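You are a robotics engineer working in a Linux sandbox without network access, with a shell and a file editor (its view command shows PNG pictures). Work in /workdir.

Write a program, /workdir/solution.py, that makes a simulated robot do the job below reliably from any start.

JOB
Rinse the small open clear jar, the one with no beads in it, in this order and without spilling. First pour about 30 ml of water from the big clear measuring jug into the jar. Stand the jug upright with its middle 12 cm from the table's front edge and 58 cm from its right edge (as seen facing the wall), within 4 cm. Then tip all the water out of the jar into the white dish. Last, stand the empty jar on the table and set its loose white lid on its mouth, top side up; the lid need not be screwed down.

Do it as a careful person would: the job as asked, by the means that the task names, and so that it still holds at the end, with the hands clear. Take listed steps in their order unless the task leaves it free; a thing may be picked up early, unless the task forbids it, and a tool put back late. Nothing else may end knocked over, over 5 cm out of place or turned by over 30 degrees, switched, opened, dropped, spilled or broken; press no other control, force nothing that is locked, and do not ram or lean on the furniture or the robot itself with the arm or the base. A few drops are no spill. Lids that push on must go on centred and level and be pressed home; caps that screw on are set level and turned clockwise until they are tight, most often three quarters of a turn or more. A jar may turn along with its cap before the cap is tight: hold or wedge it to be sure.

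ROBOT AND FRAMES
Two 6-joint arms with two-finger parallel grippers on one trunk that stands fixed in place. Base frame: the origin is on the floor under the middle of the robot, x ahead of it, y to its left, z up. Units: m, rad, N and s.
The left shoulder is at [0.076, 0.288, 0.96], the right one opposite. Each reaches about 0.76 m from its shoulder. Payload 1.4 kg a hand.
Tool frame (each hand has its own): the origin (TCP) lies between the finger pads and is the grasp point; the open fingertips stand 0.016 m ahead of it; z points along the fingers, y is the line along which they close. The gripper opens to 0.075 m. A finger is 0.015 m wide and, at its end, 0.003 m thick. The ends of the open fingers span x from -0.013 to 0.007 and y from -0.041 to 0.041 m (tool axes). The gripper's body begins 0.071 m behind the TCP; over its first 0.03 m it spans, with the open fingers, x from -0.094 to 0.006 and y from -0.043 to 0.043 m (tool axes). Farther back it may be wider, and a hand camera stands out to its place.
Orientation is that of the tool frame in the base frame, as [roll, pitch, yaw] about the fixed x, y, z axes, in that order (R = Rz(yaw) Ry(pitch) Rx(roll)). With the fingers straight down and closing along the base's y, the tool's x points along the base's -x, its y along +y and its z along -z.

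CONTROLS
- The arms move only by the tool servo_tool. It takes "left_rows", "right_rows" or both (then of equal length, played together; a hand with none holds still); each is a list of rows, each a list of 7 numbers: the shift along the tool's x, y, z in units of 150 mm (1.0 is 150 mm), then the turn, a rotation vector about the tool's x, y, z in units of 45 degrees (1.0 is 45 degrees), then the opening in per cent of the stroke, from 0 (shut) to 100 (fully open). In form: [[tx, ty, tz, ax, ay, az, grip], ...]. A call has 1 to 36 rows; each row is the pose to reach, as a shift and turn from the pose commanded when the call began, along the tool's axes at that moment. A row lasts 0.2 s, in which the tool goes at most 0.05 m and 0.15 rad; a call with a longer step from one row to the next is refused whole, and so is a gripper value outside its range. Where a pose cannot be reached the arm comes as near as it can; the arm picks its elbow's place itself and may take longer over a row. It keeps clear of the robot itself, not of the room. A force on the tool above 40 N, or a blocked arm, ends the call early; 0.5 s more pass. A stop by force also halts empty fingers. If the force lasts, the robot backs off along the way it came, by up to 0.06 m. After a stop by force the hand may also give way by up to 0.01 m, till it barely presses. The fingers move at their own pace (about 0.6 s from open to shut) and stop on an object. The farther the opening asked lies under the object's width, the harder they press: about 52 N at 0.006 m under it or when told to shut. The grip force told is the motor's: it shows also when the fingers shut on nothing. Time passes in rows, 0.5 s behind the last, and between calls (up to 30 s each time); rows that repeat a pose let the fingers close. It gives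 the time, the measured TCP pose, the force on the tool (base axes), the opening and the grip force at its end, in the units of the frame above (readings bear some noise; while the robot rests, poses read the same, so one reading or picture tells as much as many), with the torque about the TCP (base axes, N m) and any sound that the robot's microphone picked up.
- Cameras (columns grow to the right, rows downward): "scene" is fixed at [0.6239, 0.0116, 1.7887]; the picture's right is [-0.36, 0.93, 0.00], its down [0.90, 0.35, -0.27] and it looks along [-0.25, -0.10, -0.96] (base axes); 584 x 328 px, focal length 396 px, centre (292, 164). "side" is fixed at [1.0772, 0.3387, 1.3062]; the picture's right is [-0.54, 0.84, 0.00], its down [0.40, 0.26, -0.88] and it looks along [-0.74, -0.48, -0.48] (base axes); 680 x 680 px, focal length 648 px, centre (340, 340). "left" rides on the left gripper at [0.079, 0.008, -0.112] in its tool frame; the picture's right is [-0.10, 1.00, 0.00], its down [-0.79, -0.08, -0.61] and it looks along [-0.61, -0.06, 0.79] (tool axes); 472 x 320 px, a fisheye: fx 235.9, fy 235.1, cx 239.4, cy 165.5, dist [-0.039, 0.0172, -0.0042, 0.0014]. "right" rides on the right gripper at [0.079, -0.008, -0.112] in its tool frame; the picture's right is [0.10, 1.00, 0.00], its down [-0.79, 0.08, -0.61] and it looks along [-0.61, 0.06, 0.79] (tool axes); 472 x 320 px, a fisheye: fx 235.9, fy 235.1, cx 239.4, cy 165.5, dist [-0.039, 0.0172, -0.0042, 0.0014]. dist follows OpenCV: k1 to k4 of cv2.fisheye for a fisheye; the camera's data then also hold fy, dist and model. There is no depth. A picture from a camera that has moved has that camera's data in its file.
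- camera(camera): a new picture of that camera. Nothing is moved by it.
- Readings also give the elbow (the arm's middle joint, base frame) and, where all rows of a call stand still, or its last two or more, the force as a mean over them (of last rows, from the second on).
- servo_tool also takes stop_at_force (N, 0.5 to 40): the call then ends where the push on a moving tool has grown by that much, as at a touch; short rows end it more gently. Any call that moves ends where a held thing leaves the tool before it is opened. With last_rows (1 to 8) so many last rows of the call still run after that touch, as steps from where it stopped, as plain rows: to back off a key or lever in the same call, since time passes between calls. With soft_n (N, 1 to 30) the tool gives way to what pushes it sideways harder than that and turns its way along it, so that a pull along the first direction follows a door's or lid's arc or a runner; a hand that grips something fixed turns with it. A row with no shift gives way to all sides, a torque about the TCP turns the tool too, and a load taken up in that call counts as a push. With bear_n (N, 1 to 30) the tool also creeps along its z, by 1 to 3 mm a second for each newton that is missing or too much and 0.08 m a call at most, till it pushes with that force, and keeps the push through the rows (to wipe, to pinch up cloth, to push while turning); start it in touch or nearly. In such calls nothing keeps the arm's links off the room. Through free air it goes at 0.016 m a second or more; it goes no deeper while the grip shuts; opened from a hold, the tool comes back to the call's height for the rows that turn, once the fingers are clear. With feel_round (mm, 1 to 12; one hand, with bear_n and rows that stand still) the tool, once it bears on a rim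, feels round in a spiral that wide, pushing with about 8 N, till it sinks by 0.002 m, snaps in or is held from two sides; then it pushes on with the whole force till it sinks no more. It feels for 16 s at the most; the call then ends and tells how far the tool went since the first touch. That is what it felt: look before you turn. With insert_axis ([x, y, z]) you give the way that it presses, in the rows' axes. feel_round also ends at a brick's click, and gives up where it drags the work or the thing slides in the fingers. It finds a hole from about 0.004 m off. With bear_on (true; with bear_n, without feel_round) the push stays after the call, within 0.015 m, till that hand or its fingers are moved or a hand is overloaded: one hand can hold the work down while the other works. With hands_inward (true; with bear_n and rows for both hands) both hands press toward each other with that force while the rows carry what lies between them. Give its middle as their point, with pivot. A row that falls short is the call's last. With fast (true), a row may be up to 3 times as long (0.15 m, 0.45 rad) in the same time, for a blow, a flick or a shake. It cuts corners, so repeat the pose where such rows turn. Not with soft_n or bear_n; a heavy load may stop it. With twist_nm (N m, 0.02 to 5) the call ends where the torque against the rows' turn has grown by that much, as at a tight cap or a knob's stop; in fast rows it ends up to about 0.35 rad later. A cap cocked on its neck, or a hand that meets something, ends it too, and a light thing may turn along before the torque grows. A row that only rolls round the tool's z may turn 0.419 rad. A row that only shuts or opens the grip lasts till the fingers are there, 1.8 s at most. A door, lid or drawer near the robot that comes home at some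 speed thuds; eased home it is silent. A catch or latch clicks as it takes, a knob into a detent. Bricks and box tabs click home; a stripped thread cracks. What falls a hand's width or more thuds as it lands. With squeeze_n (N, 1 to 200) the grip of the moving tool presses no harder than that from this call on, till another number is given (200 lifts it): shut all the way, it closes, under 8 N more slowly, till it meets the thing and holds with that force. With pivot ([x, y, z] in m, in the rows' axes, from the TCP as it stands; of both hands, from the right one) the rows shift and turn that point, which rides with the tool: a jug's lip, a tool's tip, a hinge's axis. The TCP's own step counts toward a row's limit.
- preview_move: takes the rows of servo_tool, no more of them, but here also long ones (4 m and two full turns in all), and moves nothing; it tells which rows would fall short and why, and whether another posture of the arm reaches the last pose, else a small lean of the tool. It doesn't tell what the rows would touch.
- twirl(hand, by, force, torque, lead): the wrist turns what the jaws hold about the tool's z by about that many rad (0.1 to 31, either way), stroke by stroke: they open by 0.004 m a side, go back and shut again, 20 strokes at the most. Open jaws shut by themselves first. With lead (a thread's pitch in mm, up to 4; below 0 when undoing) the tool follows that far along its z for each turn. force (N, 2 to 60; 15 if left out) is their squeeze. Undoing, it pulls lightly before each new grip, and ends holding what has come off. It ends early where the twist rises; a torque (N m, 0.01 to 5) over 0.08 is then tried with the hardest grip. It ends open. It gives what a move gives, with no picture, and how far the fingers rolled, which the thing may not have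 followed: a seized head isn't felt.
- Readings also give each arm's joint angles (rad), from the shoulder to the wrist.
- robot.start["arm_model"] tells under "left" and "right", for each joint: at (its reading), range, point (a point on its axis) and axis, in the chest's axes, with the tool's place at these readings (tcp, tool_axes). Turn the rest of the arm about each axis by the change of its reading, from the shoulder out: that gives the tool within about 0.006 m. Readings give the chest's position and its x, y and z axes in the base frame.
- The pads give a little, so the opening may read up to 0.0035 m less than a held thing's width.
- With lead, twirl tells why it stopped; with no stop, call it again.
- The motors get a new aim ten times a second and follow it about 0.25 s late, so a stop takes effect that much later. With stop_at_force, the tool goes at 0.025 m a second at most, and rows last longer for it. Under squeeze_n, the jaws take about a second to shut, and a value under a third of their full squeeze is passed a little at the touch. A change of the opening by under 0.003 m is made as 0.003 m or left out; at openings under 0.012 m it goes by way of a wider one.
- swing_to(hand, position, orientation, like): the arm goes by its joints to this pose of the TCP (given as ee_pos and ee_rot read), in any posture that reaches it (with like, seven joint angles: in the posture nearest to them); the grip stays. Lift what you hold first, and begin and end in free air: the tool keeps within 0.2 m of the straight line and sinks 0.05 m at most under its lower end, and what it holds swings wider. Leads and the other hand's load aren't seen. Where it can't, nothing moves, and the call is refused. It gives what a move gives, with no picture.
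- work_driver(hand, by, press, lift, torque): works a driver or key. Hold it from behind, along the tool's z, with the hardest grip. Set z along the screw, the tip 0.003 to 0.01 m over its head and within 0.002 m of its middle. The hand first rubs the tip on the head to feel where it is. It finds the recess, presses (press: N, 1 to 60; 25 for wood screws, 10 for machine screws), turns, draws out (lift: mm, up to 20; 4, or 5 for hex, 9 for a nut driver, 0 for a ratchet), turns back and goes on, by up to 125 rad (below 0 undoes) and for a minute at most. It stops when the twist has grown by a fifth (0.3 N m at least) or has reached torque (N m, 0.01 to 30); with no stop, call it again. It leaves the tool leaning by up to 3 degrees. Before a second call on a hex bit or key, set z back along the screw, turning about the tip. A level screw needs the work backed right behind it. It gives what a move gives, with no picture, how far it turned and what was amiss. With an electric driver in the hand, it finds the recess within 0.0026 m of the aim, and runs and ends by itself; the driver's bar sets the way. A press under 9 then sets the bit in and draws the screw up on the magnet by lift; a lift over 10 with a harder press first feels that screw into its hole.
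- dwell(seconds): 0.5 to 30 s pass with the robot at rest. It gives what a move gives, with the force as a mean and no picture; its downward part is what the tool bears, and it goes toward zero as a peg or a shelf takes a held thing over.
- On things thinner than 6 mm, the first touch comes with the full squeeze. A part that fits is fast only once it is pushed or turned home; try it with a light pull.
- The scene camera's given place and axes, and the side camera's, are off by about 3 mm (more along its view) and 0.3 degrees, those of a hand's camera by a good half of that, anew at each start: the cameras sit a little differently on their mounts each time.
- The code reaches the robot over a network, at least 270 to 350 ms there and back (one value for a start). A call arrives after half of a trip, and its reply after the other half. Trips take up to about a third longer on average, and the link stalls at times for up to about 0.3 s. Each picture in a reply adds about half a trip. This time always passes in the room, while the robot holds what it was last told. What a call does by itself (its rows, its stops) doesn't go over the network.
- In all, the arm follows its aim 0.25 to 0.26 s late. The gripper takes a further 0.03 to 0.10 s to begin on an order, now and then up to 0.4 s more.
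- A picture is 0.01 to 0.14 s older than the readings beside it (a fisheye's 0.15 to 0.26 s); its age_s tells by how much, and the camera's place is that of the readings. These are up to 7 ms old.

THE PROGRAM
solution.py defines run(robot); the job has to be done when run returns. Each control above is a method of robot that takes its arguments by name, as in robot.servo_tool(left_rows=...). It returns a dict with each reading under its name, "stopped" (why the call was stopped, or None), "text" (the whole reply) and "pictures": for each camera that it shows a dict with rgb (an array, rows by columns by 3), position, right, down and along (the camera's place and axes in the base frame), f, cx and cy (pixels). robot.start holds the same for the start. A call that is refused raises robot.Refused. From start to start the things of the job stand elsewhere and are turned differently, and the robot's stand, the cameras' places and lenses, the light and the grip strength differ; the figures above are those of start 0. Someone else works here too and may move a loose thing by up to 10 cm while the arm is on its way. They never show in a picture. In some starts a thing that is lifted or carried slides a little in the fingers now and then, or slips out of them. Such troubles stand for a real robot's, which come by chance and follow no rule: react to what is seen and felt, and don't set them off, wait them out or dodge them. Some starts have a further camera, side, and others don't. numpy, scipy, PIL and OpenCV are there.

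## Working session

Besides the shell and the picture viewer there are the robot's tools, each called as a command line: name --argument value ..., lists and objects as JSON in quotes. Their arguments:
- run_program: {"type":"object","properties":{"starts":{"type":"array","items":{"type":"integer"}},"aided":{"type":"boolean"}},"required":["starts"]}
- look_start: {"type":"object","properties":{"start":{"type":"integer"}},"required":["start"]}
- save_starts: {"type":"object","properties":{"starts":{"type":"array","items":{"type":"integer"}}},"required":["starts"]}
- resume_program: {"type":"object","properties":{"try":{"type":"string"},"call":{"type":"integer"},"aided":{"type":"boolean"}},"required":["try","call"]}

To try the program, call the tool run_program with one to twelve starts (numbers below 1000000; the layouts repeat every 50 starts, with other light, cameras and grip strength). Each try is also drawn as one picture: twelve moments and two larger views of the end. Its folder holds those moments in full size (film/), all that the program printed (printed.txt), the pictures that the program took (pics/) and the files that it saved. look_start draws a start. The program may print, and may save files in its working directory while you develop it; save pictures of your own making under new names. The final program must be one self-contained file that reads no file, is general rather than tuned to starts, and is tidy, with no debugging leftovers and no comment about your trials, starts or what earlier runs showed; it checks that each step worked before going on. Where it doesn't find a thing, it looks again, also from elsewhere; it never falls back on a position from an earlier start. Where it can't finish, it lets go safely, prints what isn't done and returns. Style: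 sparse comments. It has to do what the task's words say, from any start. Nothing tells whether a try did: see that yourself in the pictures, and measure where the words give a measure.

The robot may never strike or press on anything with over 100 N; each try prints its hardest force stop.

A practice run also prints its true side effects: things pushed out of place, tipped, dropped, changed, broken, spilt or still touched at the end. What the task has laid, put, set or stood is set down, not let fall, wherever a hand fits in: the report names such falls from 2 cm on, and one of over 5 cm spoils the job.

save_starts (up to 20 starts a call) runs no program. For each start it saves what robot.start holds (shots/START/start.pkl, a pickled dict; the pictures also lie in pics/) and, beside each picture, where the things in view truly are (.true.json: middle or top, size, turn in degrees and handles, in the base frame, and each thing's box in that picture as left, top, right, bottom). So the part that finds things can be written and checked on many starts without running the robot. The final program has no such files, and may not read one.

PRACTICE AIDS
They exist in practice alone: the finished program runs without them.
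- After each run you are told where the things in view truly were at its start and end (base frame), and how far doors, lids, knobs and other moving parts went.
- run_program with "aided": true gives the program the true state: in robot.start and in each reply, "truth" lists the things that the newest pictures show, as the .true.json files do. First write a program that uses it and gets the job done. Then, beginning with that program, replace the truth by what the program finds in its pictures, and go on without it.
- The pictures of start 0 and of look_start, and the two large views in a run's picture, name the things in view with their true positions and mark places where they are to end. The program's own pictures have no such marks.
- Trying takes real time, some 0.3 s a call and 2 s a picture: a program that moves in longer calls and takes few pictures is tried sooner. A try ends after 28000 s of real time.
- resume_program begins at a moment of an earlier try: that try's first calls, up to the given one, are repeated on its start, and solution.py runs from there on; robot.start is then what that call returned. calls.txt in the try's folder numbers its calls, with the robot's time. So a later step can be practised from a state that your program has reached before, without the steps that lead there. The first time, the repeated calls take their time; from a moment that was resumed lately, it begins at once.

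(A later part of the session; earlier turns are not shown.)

```bash
cd /workdir && wc -l parts/*.py && cat parts/a_geom.py parts/b_kin.py parts/c_arm.py
```

```text
  108 parts/a_geom.py
   61 parts/b_kin.py
  144 parts/c_arm.py
  146 parts/d_cam.py
  206 parts/e_see.py
  114 parts/f_plan.py
   54 parts/g_grip.py
  487 parts/h_job.py
 1320 total
"""Rinse the spare jar: pour 30 ml into it, stand the jug, empty it into the dish, set its lid on."""
import cv2
import numpy as np
from scipy.spatial.transform import Rotation

RAD = np.pi / 180
X, Y, UP = np.eye(3)
TABLE_Z = 0.76


class Trouble(Exception):
    pass


# ---------------------------------------------------------------- geometry
# Poses are 4 x 4 arrays; most functions also take whole stacks of them.

def about(axis, angle):
    k = np.cross(np.eye(3), axis)
    angle = np.asarray(angle)[..., None, None]
    return np.eye(3) + np.sin(angle) * k + (1 - np.cos(angle)) * (k @ k)


def turn(v):
    v = np.asarray(v, float)
    return Rotation.from_rotvec(v.reshape(-1, 3)).as_matrix().reshape(v.shape[:-1] + (3, 3))


def turn_of(rot):
    return Rotation.from_matrix(rot.reshape(-1, 3, 3)).as_rotvec().reshape(rot.shape[:-1])


def vec(*parts):
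    return np.stack(np.broadcast_arrays(*parts), -1).astype(float)


def norm(v):
    return np.linalg.norm(v, axis=-1)


def unit(v):
    return v / (norm(v)[..., None] + 1e-12)


def pose(p=(0, 0, 0), rot=np.eye(3)):
    t = np.zeros(np.broadcast_shapes(np.shape(p)[:-1], rot.shape[:-2]) + (4, 4))
    t[..., :3, :3], t[..., :3, 3], t[..., 3, 3] = rot, p, 1
    return t


def place(t):
    return t[..., :3, 3]


def axes(t):
    return t[..., :3, :3]


def inv(t):
    back = np.swapaxes(axes(t), -1, -2)
    return pose(-(back @ place(t)[..., None])[..., 0], back)


def apply(t, points):
    points = np.asarray(points, float)
    if points.ndim == 1:
        return axes(t) @ points + place(t)
    return points @ np.swapaxes(axes(t), -1, -2) + (place(t)[..., None, :] if t.ndim > 2 else place(t))


def shifted(t, by):
    return pose(place(t) + by, axes(t))


def heading(a):
    return vec(np.cos(a), np.sin(a), 0)


def bearing(v):
    return np.arctan2(v[..., 1], v[..., 0])


def yaw_of(t):
    return bearing(t[..., :3, 0])


def wrap(a):
    return (a + np.pi) % (2 * np.pi) - np.pi


def apart(a, b):
    return norm(place(a)[..., :2] - place(b)[..., :2])


def standing(x, y, yaw=0.0):
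    return pose(vec(x, y, TABLE_Z), about(UP, yaw))


def between(a, b, t, pivot=(0, 0, 0)):
    t = np.asarray(t)[..., None]
    rot = axes(a) @ turn(t * turn_of(axes(a).T @ axes(b)))
    return pose((1 - t) * apply(a, pivot) + t * apply(b, pivot) - rot @ np.asarray(pivot, float), rot)


def combinations(*choices):
    return [c.ravel() for c in np.meshgrid(*choices, indexing="ij")]


# -------------------------------------------------------------- kinematics

DOWN = np.diag([-1.0, 1.0, -1.0])
BASES = {"left": np.array([0.06, 0.3, 0.96]), "right": np.array([0.06, -0.3, 0.96])}
SHOULDER_OUT, UPPER_ARM, FOREARM, WRIST = 0.02, 0.264, np.array([0.245, 0.0, 0.06]), 0.074
WRIST_TO_TCP = np.array([0.044, 0.0, 0.1663])
CAMERA_AT = np.array([0.079, 0.0, -0.112])
LOW = np.array([-2.5, -1.536, 0.5, -1.536, -1.536, -2.059])
HIGH = np.array([2.5, 2.059, 3.054, 1.536, 1.536, 2.059])
STROKE = 0.075

# Balls (x, y, z, radius) that cover a finger and the rest of the hand.
FINGER_BALLS = np.array([[-0.003, 0.001, 0.009, 0.009], [-0.003, 0.004, -0.02, 0.01], [-0.033, 0.004, -0.02, 0.01],
                         [-0.005, 0.01, -0.055, 0.013], [-0.042, 0.01, -0.055, 0.013], [-0.075, 0.01, -0.06, 0.013]])
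HAND_BALLS = np.array([[x, y, -0.09, 0.022] for x in (-0.074, -0.014) for y in (-0.03, 0.03)]
                      + [[-0.044, 0, -0.135, 0.033], [-0.044, 0, -0.175, 0.036], [0.04, 0, -0.125, 0.01], [0.086, 0, -0.12, 0.016]])


def aim(yaw, lean):
    """Fingers down, leaning by `lean` toward `yaw`, with the camera behind them."""
    return about(UP, yaw) @ about(Y, -np.asarray(lean)) @ DOWN


def hand_axes(q):
    link = about(UP, q[..., 0]) @ about(Y, q[..., 1:4].sum(-1) - np.pi)
    return link @ about(X, q[..., 4]) @ about(UP, q[..., 5]) @ DOWN


def chain(side, q):
    """The tool's pose, and a point and the axis of each joint."""
    plane = about(UP, q[..., 0])
    shoulder = BASES[side] + plane @ X * SHOULDER_OUT
    elbow = shoulder + plane @ about(Y, q[..., 1]) @ UP * UPPER_ARM
    pitch = elbow + plane @ about(Y, q[..., 1] + q[..., 2] - np.pi / 2) @ FOREARM
    link = plane @ about(Y, q[..., 1:4].sum(-1) - np.pi)
    wrist, rot = pitch - link @ UP * WRIST, hand_axes(q)
    points = np.stack([0 * wrist + BASES[side], shoulder, elbow, pitch, wrist, wrist], -2)
    pins = np.stack([plane @ UP, plane @ Y, plane @ Y, plane @ Y, link @ X, -rot @ UP], -2)
    return pose(wrist + rot @ WRIST_TO_TCP, rot), points, pins


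def joints(side, tool):
    """Joint angles for a tool pose; beyond reach the elbow's angle falls under its limit."""
    w = apply(tool, -WRIST_TO_TCP) - BASES[side]
    m = about(UP, -bearing(w)) @ axes(tool) @ DOWN
    pitch = np.arctan2(m[..., 0, 2], m[..., 2, 2])
    u = norm(w[..., :2]) + WRIST * np.sin(pitch) - SHOULDER_OUT
    v = w[..., 2] + WRIST * np.cos(pitch)
    fore = norm(FOREARM)
    cos = (u * u + v * v - UPPER_ARM ** 2 - fore ** 2) / (2 * UPPER_ARM * fore)
    bend = np.where(cos < 1, np.arccos(np.clip(cos, -1, 1)), 1 - cos)
    lift = np.arctan2(u, v) - np.arctan2(fore * np.sin(bend), UPPER_ARM + fore * np.cos(bend))
    elbow = bend + np.arctan2(FOREARM[2], FOREARM[0])
    return vec(bearing(w), lift, elbow, pitch + np.pi - lift - elbow,
               -np.arcsin(np.clip(m[..., 1, 2], -1, 1)), np.arctan2(m[..., 1, 0], m[..., 1, 1]))


def margin(q):
    return np.minimum(q - LOW, HIGH - q).min(-1)


# --------------------------------------------------------------------- arm

STIFFNESS = np.array([80.0, 80.0, 80.0, 16.0, 15.0, 15.0])
FRICTION = np.array([0.2, 0.5, 0.28, 0.26, 0.22, 0.25]) * RAD
PLAY = np.array([0.22, 0, 0, 0, 0, 0]) * RAD

# Balls that cover each thing, in its own frame.
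AROUND = np.arange(8) * np.pi / 4
LOADS = {None: np.zeros((0, 4)),
         "jug": np.concatenate([vec(0.04 * np.cos(AROUND), 0.04 * np.sin(AROUND), 0.011, 0.012),
                                vec(0.049 * np.cos(AROUND), 0.049 * np.sin(AROUND), 0.136, 0.01),
                                [[0, 0, 0.06, 0.054], [0, 0, 0.095, 0.056], [0.064, 0, 0.139, 0.008]]]),
         "jar": np.concatenate([vec(0.015 * np.cos(AROUND), 0.015 * np.sin(AROUND), 0.007, 0.008), [[0, 0, 0.035, 0.024]]]),
         "lid": vec(0.016 * np.cos(AROUND), 0.016 * np.sin(AROUND), 0.006, 0.007)}


def load_balls(name, held):
    return np.hstack([apply(held, LOADS[name][:, :3]), LOADS[name][:, 3:]])


def resampled(path, marks, at):
    return vec(*[np.interp(at, marks, angle) for angle in path.T])


class Arm:
    """Follows joint paths, leading the command by the joints' sag and friction."""

    def __init__(self, robot, side):
        self.robot, self.side = robot, side
        self.calibrate(np.zeros(6))
        self.q = None
        self.take(robot.start)
        self.command, self.goal = self.q.copy(), self.q.copy()
        self.bias, self.drag = np.zeros(6), np.zeros(6)
        self.opening = self.width
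        self.holds, self.held, self.held_width, self.weight = None, np.eye(4), 0.0, 0.0

    def take(self, reply):
        rot = Rotation.from_euler("xyz", reply[self.side + "_ee_rot"]).as_matrix()
        self.reading = pose(reply[self.side + "_ee_pos"], rot)
        q = joints(self.side, self.reading)
        self.q = q if self.q is None else np.clip(self.q, q - PLAY, q + PLAY)
        self.width = reply[self.side + "_gripper_width"]

    def calibrate(self, skew):
        """The wrist joints are skewed against their readings, which are right at the TCP for a hand that points down."""
        down = joints(self.side, pose(BASES[self.side] + 0.3 * X, DOWN))
        self.skew, self.offset = skew, place(chain(self.side, down)[0]) - place(chain(self.side, down + skew)[0])

    def pose_at(self, q):
        return shifted(chain(self.side, q + self.skew)[0], self.offset)

    def solve(self, tool):
        return joints(self.side, shifted(tool, -self.offset)) - self.skew

    @property
    def tool(self):
        return self.pose_at(self.q)

    @property
    def target(self):
        return self.pose_at(self.goal)

    @property
    def load(self):
        return load_balls(self.holds, self.held)

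    def balls(self, q, opening=None, load=None):
        half = (self.width if opening is None else opening) / 2
        finger = FINGER_BALLS + [0, half, 0, 0]
        own = np.concatenate([finger, finger * [1, -1, 1, 1], HAND_BALLS, self.load if load is None else load])
        _, points, pins = chain(self.side, q)
        elbow, pitch = points[..., 2, :], points[..., 3, :]
        links = [pitch + 0.06 * pins[..., 4, :]] + [pitch + share * (elbow - pitch) for share in (0, 0.25, 0.5, 0.75, 1)]
        centres = np.concatenate([apply(self.pose_at(q), own[:, :3]), np.stack(links, -2)], -2)
        return centres, np.r_[own[:, 3], [0.04] * len(links)]

    def sag(self, q):
        tool, points, pins = chain(self.side, q)
        torque = np.cross(apply(tool @ self.held, 0.045 * UP)[..., None, :] - points, UP)
        return (torque * pins).sum(-1) / STIFFNESS

    def send(self, commands, **options):
        steps = inv(chain(self.side, self.command)[0]) @ chain(self.side, np.array(commands))[0]
        grip = np.full((len(steps), 1), min(100.0, 100 * self.opening / STROKE))
        rows = np.hstack([place(steps) / 0.15, turn_of(axes(steps)) / (np.pi / 4), grip])
        reply = self.robot.servo_tool(**{self.side + "_rows": rows.tolist()}, **options)
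        self.take(reply)
        self.command = commands[-1]
        fault = reply["stopped"] or ("out of reach" if "out of reach" in reply["text"] else None)
        if self.holds and self.width < 0.6 * self.held_width:
            fault, self.holds, self.weight = "it lost the " + self.holds, None, 0.0
        if fault:
            self.goal, self.command = self.q.copy(), self.q + self.weight * self.sag(self.q)
            raise Trouble("the %s arm stopped: %s" % (self.side, fault))

    def follow(self, path, weights=None, learn=0.3, **options):
        weights = np.full(len(path), self.weight) if weights is None else weights
        previous, commands = self.goal, []
        for q, weight in zip(path, weights):
            moving = np.abs(q - previous) > 0.04 * RAD
            self.drag = np.where(moving, np.sign(q - previous), self.drag)
            previous = np.where(moving, q, previous)
            lead = weight * self.sag(q) + self.bias + self.drag * (FRICTION + PLAY)
            commands.append(np.clip(q + lead, LOW + 0.004, HIGH - 0.004))
        self.goal, self.weight = path[-1], weights[-1]
        self.send(commands, **options)
        self.bias = self.bias + learn * np.clip(self.goal - self.q, -2 * RAD, 2 * RAD)

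    def run(self, path, speed, **options):
        """Goes along a joint path from the present goal, easing in and out."""
        path = resampled(np.concatenate([[self.goal], path]), np.arange(len(path) + 1), np.linspace(0, len(path), 300))
        tools = self.pose_at(path)
        turns = norm(turn_of(axes(inv(tools[:-1]) @ tools[1:])))
        way = np.r_[0, np.cumsum(np.maximum(norm(np.diff(place(tools), axis=0)), 0.36 * turns) + 1e-7)]
        rows = int(1.5 * way[-1] / (0.2 * speed)) + 2
        calls = -(-rows // 36)
        t = np.linspace(0, 1, -(-rows // calls) + 1)[1:]
        for call in range(calls):
            at = (call + t * t * (3 - 2 * t)) / calls * way[-1]
            self.follow(resampled(path, way, at), **options)

    def line(self, start, end, pivot=(0, 0, 0)):
        return self.solve(between(start, end, np.linspace(0, 1, 16), pivot))

    def move(self, tool, speed=0.08, pivot=(0, 0, 0), **options):
        self.run(self.line(self.target, tool, pivot), speed, **options)

    def rise(self, height, speed=0.08, **options):
        self.move(shifted(self.target, UP * height), speed, **options)

    def bear(self, weight):
        """Takes a weight over from the table, or hands it back."""
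        self.follow([self.goal] * 8, np.linspace(self.weight, weight, 9)[1:], learn=0)

    def weigh(self):
        sag = self.sag(self.q)
        self.weight += float(np.clip(sag @ (self.goal - self.q) / (sag @ sag), -2, 2))

    def grip(self, opening, **options):
        self.opening = opening
        self.send([self.command], **options)
```

```bash
cd /workdir && cat parts/d_cam.py parts/e_see.py
```

```text
# ----------------------------------------------------------------- cameras

FAINT, SHARP = 0.008, 0.7


def blur(image, sigma):
    return cv2.GaussianBlur(image, (0, 0), sigma)


def sample(image, pixels):
    flat = np.clip(pixels.reshape(-1, 2), -1e4, 1e4).astype(np.float32)
    rows = np.resize(flat, (-(-len(flat) // 512), 512, 2))
    values = cv2.remap(image, rows, None, cv2.INTER_LINEAR, borderMode=cv2.BORDER_REPLICATE)
    return values.reshape((-1,) + image.shape[2:])[:len(flat)].reshape(pixels.shape[:-1] + image.shape[2:])


class View:
    """One picture with its camera model; `at` is the camera's pose."""

    def __init__(self, picture, arm=None):
        self.rgb = picture["rgb"]
        rot = np.array([picture["right"], picture["down"], picture["along"]], float).T
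        self.at = pose(picture["position"], Rotation.from_matrix(rot).as_matrix())
        self.focal = np.array([picture["f"], picture.get("fy", picture["f"])])
        self.centre = np.array([picture["cx"], picture["cy"]])
        self.dist = picture.get("dist")
        red, green, blue = np.moveaxis(np.log(self.rgb.astype(np.float32) + 12), -1, 0)
        self.light, self.blue, self.red = (red + green + blue) / 3, blue - red, red - (green + blue) / 2
        self.clear = np.pad(np.ones(np.array(red.shape) - 6, np.float32), 3)
        self.blurred = {}
        if arm:
            self.q, self.mount = arm.q, inv(arm.reading) @ self.at
            self.mask_hand(arm.reading, arm.width)
            self.at = arm.tool @ self.mount

    def mask_hand(self, tool, width):
        finger = np.array([[x, width / 2 + y, z] for x, z, thick in
                           ((0.008, 0.018, 0.005), (-0.012, 0.018, 0.005), (0.008, -0.03, 0.014), (0.008, -0.072, 0.028), (-0.09, -0.072, 0.028))
                           for y in (-0.002, thick)])
        body = vec(*combinations((0.01, -0.094), (-0.055, 0.055), (-0.066, -0.15)))
        for part in (finger, finger * [1, -1, 1], body):
            hull = cv2.convexHull(np.round(self.project(apply(tool, part))).astype(np.int32))
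            cv2.fillConvexPoly(self.clear, hull, 0)
        rows, columns = np.indices(self.clear.shape)
        self.clear[norm(vec(columns, rows) - self.centre) > 1.06 * self.focal[0]] = 0

    def mask_balls(self, centres, radii):
        sizes = radii * self.focal[0] / norm(centres - place(self.at))
        ahead = (centres - place(self.at)) @ self.at[:3, 2] > radii
        for pixel, size in zip(self.project(centres)[ahead].clip(-1e4, 1e4), sizes[ahead]):
            cv2.circle(self.clear, (int(pixel[0]), int(pixel[1])), int(size) + 2, 0, -1)

    def stretch(self, angle):
        a2, k = angle * angle, self.dist
        return 1 + a2 * (k[0] + a2 * (k[1] + a2 * (k[2] + a2 * k[3])))

    def project(self, points):
        p = (points - place(self.at)) @ axes(self.at)
        if self.dist is None:
            return p[..., :2] / np.maximum(p[..., 2:], 1e-6) * self.focal + self.centre
        r = np.hypot(p[..., 0], p[..., 1]) + 1e-12
        angle = np.arctan2(r, p[..., 2])
        return p[..., :2] * (angle * self.stretch(angle) / r)[..., None] * self.focal + self.centre

    def rays(self, pixels):
        """Directions in the camera's own axes."""
        m = (pixels - self.centre) / self.focal
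        r = norm(m) + 1e-12
        angle = np.arctan(r) if self.dist is None else r
        for _ in range(0 if self.dist is None else 6):
            angle = r / self.stretch(angle)
        return np.concatenate([m * (np.sin(angle) / r)[..., None], np.cos(angle)[..., None]], -1)

    def read(self, pixels, scale):
        """Light, blue, red and clearness at the pixels."""
        if scale not in self.blurred:
            self.blurred[scale] = blur(np.dstack([self.light, self.blue, self.red, self.clear]), 0.65 * scale)
        return np.moveaxis(sample(self.blurred[scale], pixels), -1, 0)

    def across(self, curves, scale):
        """Reads just inside, on and just outside curves that run anticlockwise."""
        pixels = self.project(curves).astype(np.float32)
        outward = unit(np.gradient(pixels, axis=-2))[..., ::-1] * np.float32([-1.6 * scale, 1.6 * scale])
        return [self.read(pixels + side * outward, scale) for side in (-1, 0, 1)]

    def follows(self, curves, scale):
        """How well edges of either sign, however faint, run along the curves; clutter gives about 0."""
        if -scale not in self.blurred:
            smooth = blur(self.light, 0.9)
            slope = (cv2.Scharr(smooth, -1, 1, 0) + 1j * cv2.Scharr(smooth, -1, 0, 1)) / 32
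            field = slope ** 2 / (np.abs(slope) ** 2 + FAINT ** 2) * cv2.erode(self.clear, np.ones((7, 7)))
            field = np.dstack([field.real, field.imag]).astype(np.float32)
            self.blurred[-scale] = blur(field, 0.7 * scale) - SHARP * blur(field, 2 + 2 * scale)
        pixels = self.project(curves)
        u, v = np.moveaxis(unit(np.gradient(pixels, axis=-2)), -1, 0)
        return (sample(self.blurred[-scale], pixels) * vec(v * v - u * u, -2 * u * v)).sum(-1)


def maximise(score, start, steps, rounds=12, tries=80):
    """A shrinking random search; `score` rates a stack of parameter sets."""
    random = np.random.default_rng(0)
    middle, spread = np.array(start, float), np.diag(np.array(steps, float))
    best, best_score = middle, -np.inf
    for _ in range(rounds):
        trials = middle + random.normal(size=(tries, len(middle))) @ spread
        trials[0] = best
        scores = score(trials)
        order = np.argsort(-scores)[:tries // 6]
        best, best_score = trials[order[0]], scores[order[0]]
        away = trials[order] - middle
        spread = np.linalg.cholesky(0.75 * away.T @ away / len(order) + 0.2 * spread.T @ spread + 1e-16 * np.eye(len(middle))).T
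        middle = trials[order].mean(0)
    return best, best_score


def straight_edges(view):
    """Rays to straight edges and the normals of their planes, in the tool's axes."""
    smooth = blur(view.light, 1.0)
    gx, gy = cv2.Scharr(smooth, -1, 1, 0) / 32, cv2.Scharr(smooth, -1, 0, 1) / 32
    a, b, power = (blur(m, 3.0) for m in (gx * gx - gy * gy, 2 * gx * gy, gx * gx + gy * gy))
    straight = np.hypot(a, b) / (power + 1e-9)
    found = (straight > 0.8) & (gx * gx + gy * gy > np.maximum(power, 0.007 ** 2))
    rows, columns = np.nonzero(found & (cv2.erode(view.clear, np.ones((11, 11))) > 0))
    pixels, angle = vec(columns, rows), np.arctan2(b, a)[rows, columns] / 2
    rays = view.rays(pixels)
    normals = unit(np.cross(rays, view.rays(pixels + vec(-np.sin(angle), np.cos(angle)))))
    return rays @ axes(view.mount).T, normals @ axes(view.mount).T, (straight[rows, columns] - 0.78) / 0.2


def wrist_skew(views):
    """The wrist offsets under which the room's edges run along the base's axes."""
    edges = [(view.q, *straight_edges(view)) for view in views]

    def agreement(trials, width):
        total = 0
        for q, rays, normals, weights in edges:
            rot = np.swapaxes(hand_axes(q + np.pad(trials, ((0, 0), (3, 0)))), -1, -2)
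            miss = ((normals @ rot) ** 2 / np.maximum(1 - (rays @ rot) ** 2, 0.05)).min(-1)
            total = total + np.exp(-miss / (2 * width ** 2)) @ weights
        return total

    rough, _ = maximise(lambda t: agreement(t, 3 * RAD), np.zeros(3), [3 * RAD] * 3, 4, 60)
    fine, _ = maximise(lambda t: agreement(t, 1.2 * RAD), rough, [0.8 * RAD] * 3, 7, 36)
    return np.r_[0, 0, 0, fine]


# ------------------------------------------------------------------ things
# A thing's frame has its origin under its middle; the jug's x points to the spout.
# A rating tells how well a picture agrees with each trial place: about 0 for bare table.

JAR_RING, JAR_RING_Z, JAR_HEIGHT = 0.0212, 0.046, 0.058
JAR_BORE, JAR_FLOOR = 0.0205, 0.0025
JAR_LIP = np.array([0.0195, 0.0, JAR_HEIGHT])
LID_RADIUS, LID_HEIGHT, LID_SEAT = 0.0222, 0.012, 0.052
DISH_RADIUS, DISH_HEIGHT = 0.039, 0.023
JUG_HEIGHT, JUG_FLOOR, USUAL_LEVEL = 0.145, 0.003, 0.037
JUG_LIP = np.array([0.0715, 0.0, JUG_HEIGHT])
HANDLE_BEND = np.linspace(0, np.pi / 2, 7)
HANDLE = np.concatenate([vec(np.linspace(-0.06, -0.071, 3), 0, 0.1335),
                         vec(-0.075 - 0.0195 * np.sin(HANDLE_BEND), 0, 0.114 + 0.0195 * np.cos(HANDLE_BEND)),
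                         np.linspace([-0.0945, 0, 0.107], [-0.09, 0, 0.035], 12)])

# A patch of each thing (radius, height), the radius of the table round it, and the patch's tint against that table.
PATCHES = {"jar": (0.012, 0.006, 0.042, (-0.14, 0.0, 0.0)), "lid": (0.012, 0.012, 0.033, (0.22, -0.01, 0.01)),
           "dish": (0.022, 0.012, 0.053, (0.0, -0.055, 0.035)), "jug": (0.034, 0.035, 0.09, (-0.19, 0.045, -0.04))}
TINT_SPREAD = np.array([0.13, 0.03, 0.025])


def circle(radius, z, count=32):
    return np.asarray(radius)[..., None] * heading(np.arange(count) * 2 * np.pi / count) + np.asarray(z)[..., None] * UP


def spots(middle, reach, step):
    span = np.arange(-reach, reach + step / 2, step)
    offsets = vec(*combinations(span, span), 0)
    return middle + offsets[norm(offsets) <= reach + 1e-6]


def soft(value, half):
    return value / (np.abs(value) + half)


def seen_mean(values, clear):
    seen = clear > 0.9
    return (values * seen).sum(-1) / np.maximum(seen.sum(-1), 0.5 * seen.shape[-1])


def seen_median(readings):
    return np.ma.median(np.ma.array(readings[:3], mask=[readings[3] < 0.9] * 3), -1).filled(9.0)


def table_edge(views, start, along, outward):
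    """How far `outward` from `start` the first long step in brightness lies."""
    steps, found = np.arange(0, 0.45, 0.002), []
    for view in views:
        inner, on, outer = view.across(start + steps[:, None, None] * outward + np.linspace(0, 1, 60)[:, None] * along, 1.6)
        strength = np.abs(seen_mean(soft(inner[0] - outer[0], 0.06), np.minimum(inner[3], outer[3])))
        first = np.argmax(strength > 0.65)
        if first:
            found.append(steps[first + np.argmax(strength[first:first + 10])])
    return np.median(found) if found else None


def rate_jar(view, feet, scale):
    """The white ring under the neck is bright, but for its far side when that is seen from low down."""
    toward = place(view.at) - feet - UP * JAR_RING_Z
    angles = np.linspace(-np.pi, np.pi, 48, endpoint=False)
    near = ((120 * RAD - np.abs(angles)) / (15 * RAD)).clip(np.sign(unit(toward)[:, 2:] - 0.8), 1)
    ring = JAR_RING * heading(bearing(toward)[:, None] + angles) + UP * (JAR_RING_Z - 0.0005 * (1 - near[..., None]))
    inner, on, outer = view.across(feet[:, None] + ring, scale * max(1, round(0.27 / norm(toward).mean(), 1)))
    ridge = near * (on[0] - (inner[0] + outer[0]) / 2) - 0.35 * np.abs(near * (inner[0] - outer[0]))
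    return seen_mean(soft(ridge, 0.04).clip(-0.3), on[3])


def rate_lid(view, feet, scale):
    inner, on, outer = view.across(feet[:, None] + circle(LID_RADIUS, LID_HEIGHT), scale)
    return seen_mean(soft(inner[0] - outer[0], 0.15), on[3])


def rate_dish(view, feet, scale):
    inner, on, outer = view.across(feet[:, None] + circle(DISH_RADIUS, DISH_HEIGHT), scale)
    return seen_mean(soft((inner[0] + 2 * on[0]) / 3 - outer[0], 0.12), on[3])


def jug_radius(z):
    return 0.051 + 0.0075 * np.asarray(z) / JUG_HEIGHT


def jug_ring(z, angles):
    spout = 0.013 * np.exp(-(angles / 0.33) ** 2) * ((z - JUG_HEIGHT) / 0.025 + 1).clip(0) ** 2
    return (jug_radius(z) + spout)[..., None] * heading(angles) + z[..., None] * UP


def outline(line, eyes, half_axes):
    """Both outlines of a tube round `line`, seen from the eyes; its section is an ellipse."""
    sideways = unit(np.cross(np.gradient(line, axis=0), line - eyes[:, None]))
    reach = sideways * half_axes ** 2 / norm(sideways * half_axes)[..., None]
    return np.stack([line + reach, line - reach], 1)


def rate_jug_edges(view, poses, scale, handle=0.8):
    eyes = apply(inv(poses), place(view.at))
    heights = np.linspace(0.005, 0.135, 20)
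    parts = ((1.0, jug_ring(np.array(JUG_HEIGHT), np.linspace(-np.pi, np.pi, 60))[None, None]),
             (0.7, circle(0.0505, 0.002, 40)[None, None]),
             (0.8, outline(heights[:, None] * UP, eyes, jug_radius(heights)[:, None])),
             (handle, outline(HANDLE, eyes, np.array([0.005, 0.0105, 0.005]))))
    return sum(weight * view.follows(apply(poses[:, None], part), scale).mean((1, 2)) for weight, part in parts if weight)


def rate_water(view, feet, scale, level=np.array([USUAL_LEVEL])):
    inner, on, outer = view.across(feet[:, None] + circle(jug_radius(level[:, None]) - 0.002, level[:, None]), scale)
    teal = inner - outer
    return seen_mean(soft(teal[1] - teal[2] - 0.3 * teal[0], 0.04), on[3])


RATINGS = {"jar": rate_jar, "lid": rate_lid, "dish": rate_dish, "jug": rate_water}


def likeness(name, view, feet):
    radius, z, around, tint = PATCHES[name]
    patch, table = (seen_median(view.read(view.project(feet[:, None] + points), 1.5)) for points in
                    (circle(np.resize([radius, radius / 2], 18), z, 18), circle(np.resize([0, 0.008, 0.016], 30) + around, 0, 30)))
    unlike = norm(((patch - table).T - tint) / (TINT_SPREAD + [0, 0.3, 0.3] * np.abs(tint)))
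    return 1 / (1 + 3 * (unlike - 0.8).clip(0) ** 2)


def refine(rate, view, start, scales, loose):
    """`loose` is how far the height may differ from that of the start."""
    best = start
    for scale in scales:
        best, score = maximise(lambda p: rate(view, p, scale) - 0.01 * ((p[:, 2] - start[2]) / loose) ** 2,
                               best, np.array([0.002, 0.002, min(0.002, loose)]) * scale, 10, 60)
    return best, score


def locate(name, view, feet):
    """The likeliest of the trial places on the table, refined, with its rating."""
    rate, (scales, loose) = RATINGS[name], ((1.0,), 0.001) if view.dist is None else ((2.0, 1.0), 0.004)
    scores = rate(view, feet, scales[0])
    top = np.argsort(-scores)[:2000]
    feet, scores, found = feet[top], scores[top] * likeness(name, view, feet[top]), []
    for _ in range(6):
        start = feet[np.argmax(scores)]
        scores[norm(feet - start) < 0.012] = -1
        best, score = refine(rate, view, start, scales, loose)
        found.append((best, score * likeness(name, view, best[None])[0]))
    return max(found, key=lambda pair: pair[1])


def fit(rate, view, start, spread, scales, pivot=np.zeros(3)):
    """The pose near `start` that rates best; `spread` is its likely shift and turn, in its own axes."""
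    def trial(x):
        x = x * spread
        return start @ pose(pivot + x[..., :3], turn(x[..., 3:])) @ pose(-pivot)

    best = np.zeros(6)
    for scale in scales:
        best, score = maximise(lambda x: rate(view, trial(x), scale) - 0.015 * (x * x).sum(-1), best, [0.33 * scale] * 6, 14, 90)
    return trial(best), score


def rate_lid_edges(view, poses, scale):
    near = bearing(apply(inv(poses[0]), place(view.at))) + np.linspace(-1.3, 1.3, 16)
    top, skirt = circle(LID_RADIUS, LID_HEIGHT, 48), LID_RADIUS * heading(near)
    return view.follows(apply(poses, top), scale).mean(-1) + 0.4 * view.follows(apply(poses, skirt), scale).mean(-1)


def measure_jug(views, feet, likely_yaw=None):
    """The standing jug's pose and its water level; hand cameras count most."""
    def rate(view, x, scale, handle):
        edges = rate_jug_edges(view, pose(x[:, :3], about(UP, x[:, 4])), scale, handle)
        return edges + 0.7 * rate_water(view, x[:, :3], scale, x[:, 3]) - 0.02 * ((x[:, 2] - TABLE_Z) / 0.005) ** 2

    yaws = np.arange(-180, 180, 3) * RAD
    votes, fits = 0 if likely_yaw is None else 0.3 * np.cos(yaws - likely_yaw), []
    for view, foot in zip(views, feet):
        best = np.r_[foot, USUAL_LEVEL, 0]
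        for scale in (2.0, 1.0):
            best, _ = maximise(lambda x: rate(view, x, scale, 0), best, np.array([0.002, 0.002, 0.001, 0.003, 0]) * scale, 10, 60)
        votes = votes + rate_jug_edges(view, pose(best[:3], about(UP, yaws)), 1.5)
        fits.append(best[:4])
    fits = [maximise(lambda x: rate(view, x, 1.0, 0.8), np.r_[start, yaws[np.argmax(votes)]], [0.0015, 0.0015, 0.001, 0.002, 0.04])[0]
            for view, start in zip(views, fits)]
    best = np.average(fits, 0, [0.01 if view.dist is None else 1 for view in views])
    return pose(best[:3], about(UP, best[4])), best[3]


def brimming_tilt(level):
    """The tilt at which a jug that is filled so far begins to pour."""
    span = np.arange(-0.06, 0.06, 0.003)
    cells = vec(*combinations(span, span, np.arange(JUG_FLOOR, JUG_HEIGHT, 0.001)))
    cells = cells[norm(cells[:, :2]) < jug_radius(cells[:, 2]) - 0.002]
    to_brim = JUG_LIP - 0.006 * X - cells
    return np.quantile(np.arctan2(to_brim[:, 2], to_brim[:, 0]), (cells[:, 2] > level).mean())


def water_in_jar(view, foot, dry=None):
    """Millilitres in the jar, from the height of its teal surface; `dry` is the same view without water."""
    teal = blur(view.blue - view.red - (0 if dry is None else dry.blue - dry.red), 1.0)
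    teal -= np.median(sample(teal, view.project(foot + circle(0.045, 0.0))))
    depths = np.arange(0, 0.04, 0.00025)
    pixels = view.project(spots(foot + UP * JAR_FLOOR, JAR_BORE, 0.002) + depths[:, None, None] * UP)
    ring = foot + JAR_RING * heading(bearing(place(view.at) - foot) + np.linspace(-1.7, 1.7, 60)) + UP * JAR_RING_Z
    free = np.ones_like(teal)
    cv2.polylines(free, [np.round(view.project(ring)).astype(np.int32)], False, 0, 6)
    values, free = sample(teal, pixels), sample(free, pixels)
    strongest = np.percentile(values, 95)
    if strongest < 0.028:
        return 0.0
    covered = seen_mean((2.5 * values / strongest - 0.75).clip(0, 1), free)
    return 1e6 * np.pi * JAR_BORE ** 2 * depths[np.argmax(covered - 2 * depths)]
```

```bash
cd /workdir && cat parts/f_plan.py parts/g_grip.py
```

```text
# ---------------------------------------------------------------- planning

# Upright cylinders (thing, shift along its x, radius, height) that stand for the things.
POSTS = {"jug": ("jug", 0.0, 0.059, 0.146), "spout": ("jug", 0.055, 0.018, 0.146), "handle": ("jug", -0.083, 0.019, 0.141),
         "jar": ("jar", 0.0, 0.024, 0.058), "lid": ("lid", 0.0, 0.023, 0.012), "dish": ("dish", 0.0, 0.041, 0.024)}
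WHOLE_JUG = ("jug", "spout", "handle")
CELL, WORK_DEPTH, WORK_WIDTH = 0.004, 0.42, 1.0
CLUTTER_HEIGHT, CRUISE_Z = 0.025, TABLE_Z + 0.14
MOUNT_FRONT, MOUNT_TOP = 0.18, 0.885


def eased(t):
    t = np.clip(t, 0, 1)
    return t * t * (3 - 2 * t)


class Table:
    """The table's edges, its clutter, and the poses of the job's things that stand on it."""

    def __init__(self):
        self.things, self.front, self.right = {}, 0.0, 0.0
        self.to_clutter = np.ones((2, 2), np.float32)

    def spots(self, step):
        return vec(*combinations(self.front + np.arange(0.015, WORK_DEPTH, step), np.arange(0, WORK_WIDTH, step) - WORK_WIDTH / 2), TABLE_Z)

    def posts(self, skip=()):
        return np.array([[*apply(self.things[thing], X * along)[:2], radius, TABLE_Z + height]
                         for name, (thing, along, radius, height) in POSTS.items()
                         if name not in skip and thing in self.things] + [[9, 9, 0, 0]])

    def map_clutter(self, view):
        cells = vec(*np.meshgrid(self.front + np.arange(150) * CELL, self.right + np.arange(360) * CELL), TABLE_Z)
        *colour, clear = view.read(view.project(cells), 0.8)
        levels = np.uint8((np.dstack([50 * colour[0], 128 + 150 * colour[1], 128 + 150 * colour[2]]) - [30, 0, 0]).clip(0, 255))
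        odd = (cv2.absdiff(levels, cv2.medianBlur(levels, 41)).max(-1) > 11) & (cells[..., 0] > self.front + 0.03)
        eye = place(view.at)
        for x, y, radius, top in self.posts()[:-1]:
            for z in np.linspace(TABLE_Z, top, 4):
                grow = (eye[2] - TABLE_Z) / (eye[2] - z)
                odd[norm(cells - eye - (vec(x, y, z) - eye) * grow) < radius * grow + 0.015] = False
        self.to_clutter = CELL * cv2.distanceTransform(np.uint8(~odd & (clear > 0.5)), cv2.DIST_L2, 5)

    def bare(self, points):
        return sample(self.to_clutter, (points[..., :2] - [self.front, self.right]) / CELL)

    def room(self, points, skip=()):
        """Free radius on the table round these points."""
        posts = self.posts(skip)
        things = (norm(points[..., None, :2] - posts[:, :2]) - posts[:, 2]).min(-1)
        return np.min([things, self.bare(points), points[..., 0] - self.front], 0)


class Planner:
    """Rates poses and paths: an ease of 1 is roomy, one under 0 hits something or is out of reach."""

    def __init__(self, arms, table):
        self.arms, self.table = arms, table

    def gap(self, arm, centres, radii, skip):
        posts = self.table.posts(skip)
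        aside = norm(centres[..., None, :2] - posts[:, :2]) - posts[:, 2]
        above = centres[..., 2:] - posts[:, 3]
        things = (np.hypot(aside.clip(0), above.clip(0)) + np.maximum(aside, above).clip(None, 0)).min(-1)
        height = centres[..., 2] - TABLE_Z
        clutter = np.maximum(height - CLUTTER_HEIGHT, self.table.bare(centres)) + 0.022
        mount = np.maximum(centres[..., 0] - MOUNT_FRONT, centres[..., 2] - MOUNT_TOP)
        other = next(a for a in self.arms if a is not arm)
        others, sizes = other.balls(other.q)
        near = np.sqrt(((centres ** 2).sum(-1)[..., None] - 2 * centres @ others.T + (others ** 2).sum(-1)).clip(0))
        return (np.min([things, height + 0.014, clutter, mount, (near - sizes).min(-1) - 0.005], 0) - radii).min(-1)

    def ease(self, arm, tools, skip=(), opening=None, load=None):
        q = arm.solve(tools)
        ease = (margin(q) / 0.25).clip(None, 1)
        near = ease > -0.5
        if near.any():
            ease[near] = np.minimum(ease[near], self.gap(arm, *arm.balls(q[near], opening, load), skip) / 0.02)
        return ease

    def viewpoint(self, arm, target, distance, sight, azimuth, elevation):
        """A free pose from which the hand's camera sees the target along `sight`, looking about that way."""
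        yaw, lean, farther = combinations(np.arange(-180, 180, 8) * RAD, np.arange(-16, 57, 8) * RAD, (0, 0.03, 0.07))
        rot = aim(yaw, lean)
        rays = rot @ unit(np.array(sight))
        tools = pose(target - (distance + farther[:, None]) * rays - rot @ CAMERA_AT, rot)
        wanted = heading(azimuth) * np.cos(elevation) - UP * np.sin(elevation)
        return tools[np.argmax(2 * self.ease(arm, tools, opening=0).clip(None, 0.7) - norm(rays - wanted) - 4 * farther)]

    def route(self, arm, goal, skip):
        """Loads are carried low and are not swung; an empty hand travels high."""
        start, t = arm.target, np.linspace(0, 1, 32)
        share = eased((t - 0.12) / 0.76)
        straight = between(start, goal, share, arm.load[:, :3].mean(0) if arm.holds else (0, 0, 0))
        outward = heading(bearing(place(straight) - BASES[arm.side])) * np.sin(np.pi * share)[:, None]
        ways = [shifted(straight, outward * bulge) for bulge in (0, 0.06, -0.06)]
        if not arm.holds:
            ways.insert(0, arm.pose_at(arm.goal + share[:, None] * (arm.solve(goal) - arm.goal)))
        cruise = 0 if arm.holds or apart(start, goal) < 0.05 else CRUISE_Z
        first, last = (h[:, None] for h in combinations(*[np.array([0, 0.03, 0.07, 0.13]) + max(0, cruise - end[2, 3]) for end in (start, goal)]))
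        lift = first * eased(t / 0.25) * (1 - share) + last * eased((1 - t) / 0.25) * share
        paths = np.concatenate([shifted(way, lift[..., None] * UP) for way in ways])
        ease = self.ease(arm, paths, skip, max(arm.width, arm.opening))
        length = norm(np.diff(place(paths), axis=1)).sum(1)
        best = np.argmin(((1 - ease) ** 2).mean(1) + 0.5 * (1 - ease.min(1)) + 0.4 * length)
        return arm.solve(paths[best]), ease[best].min() - min(0, ease[best, 0])

    def go(self, arm, goal, skip=()):
        path, ease = self.route(arm, goal, skip)
        if ease < -1e-6:
            raise Trouble("no free way for the %s arm" % arm.side)
        arm.run(path, 0.09 if arm.holds else 0.18)


# ------------------------------------------------------- grips and motions

class Grip:
    """Ways to hold a thing: `poses` of the tool in its frame, each reached from `up` above and `back` behind."""

    def __init__(self, thing, poses, up, back, opening, squeeze, widths, touches):
        self.thing, self.poses, self.up, self.back = thing, poses, up, back
        self.opening, self.squeeze, self.widths, self.touches = opening, squeeze, widths, touches

    def before(self, tools):
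        return shifted(tools, UP * self.up - self.back * heading(bearing(tools[..., :3, 2])))

    def ease(self, planner, arm, tools, skip=()):
        return planner.ease(arm, np.stack([tools, self.before(tools)]), self.touches + skip, self.opening, LOADS[None]).min(0)


def rim_poses():
    side, way, lean = combinations(np.array([-138, -90, 90, 138]) * RAD, (1, -1), np.array([15, 30, 45]) * RAD)
    return pose(rot=about(UP, side)) @ pose(vec(0.0555, way * 0.007, 0.119), about(Y, 3 * RAD) @ aim(way * 90 * RAD, lean))


def round_poses(height, leans, reach):
    rot = aim(*combinations(np.arange(-180, 180, 10) * RAD, np.array(leans) * RAD))
    return pose(UP * height - rot @ np.array(reach), rot)


BY_HANDLE = Grip("jug", pose([-0.077, 0, 0.098], aim(0, np.array([72 * RAD]))), 0.014, 0.043, 0.06, 200, (0.014, 0.026), ("handle",))
BY_RIM = Grip("jug", rim_poses(), 0.06, 0.0, 0.045, 200, (0.002, 0.014), WHOLE_JUG)
JAR_TO_TIP = Grip("jar", round_poses(0.03, [50], [0, 0, 0]), 0.06, 0.03, STROKE, 20, (0.039, 0.048), ("jar",))
JAR_TO_MOVE = Grip("jar", round_poses(0.03, [20, 35, 50], [0, 0, 0]), 0.06, 0.03, STROKE, 20, (0.039, 0.048), ("jar",))
BY_SKIRT = Grip("lid", round_poses(0.003, [20], [0.003, 0, 0.016]), 0.065, 0.0, 0.07, 15, (0.04, 0.048), ("lid",))

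JUG_WEIGHT, CARRY_HEIGHT = 6.2, 0.018
EARLY = 25 * RAD


def pouring(jar, tilt, onset):
    """Poses of the jug, pouring along the right arm; before the onset its lip stays higher and farther back."""
    way = bearing(jar - BASES["right"])
    early = np.asarray(onset - 5 * RAD - tilt).clip(0)
    clear = JUG_HEIGHT * np.cos(tilt) - (JUG_LIP[0] - jug_radius(0)) * np.sin(tilt) + 0.012
    lip = jar + heading(way) * (0.005 - 0.1 * early)[..., None] + UP * np.maximum(0.069 + 0.14 * early, clear)[..., None]
    rot = about(UP, way) @ about(Y, tilt)
    return pose(lip - rot @ JUG_LIP, rot)


def tipping(dish, azimuth, spin, drift, rise, tilt):
    """Poses of the jar with its lip over the dish."""
    way = azimuth + drift * (tilt - 90 * RAD)
    rot = about(UP, way) @ about(Y, tilt)
    height = 0.038 + np.maximum(0.04 / np.tan(np.minimum(tilt, 90 * RAD)), rise * eased((tilt - 70 * RAD) / (50 * RAD)))
    return pose(dish + height[..., None] * UP + 0.003 * heading(way) - rot @ JAR_LIP, rot @ about(UP, spin))
```

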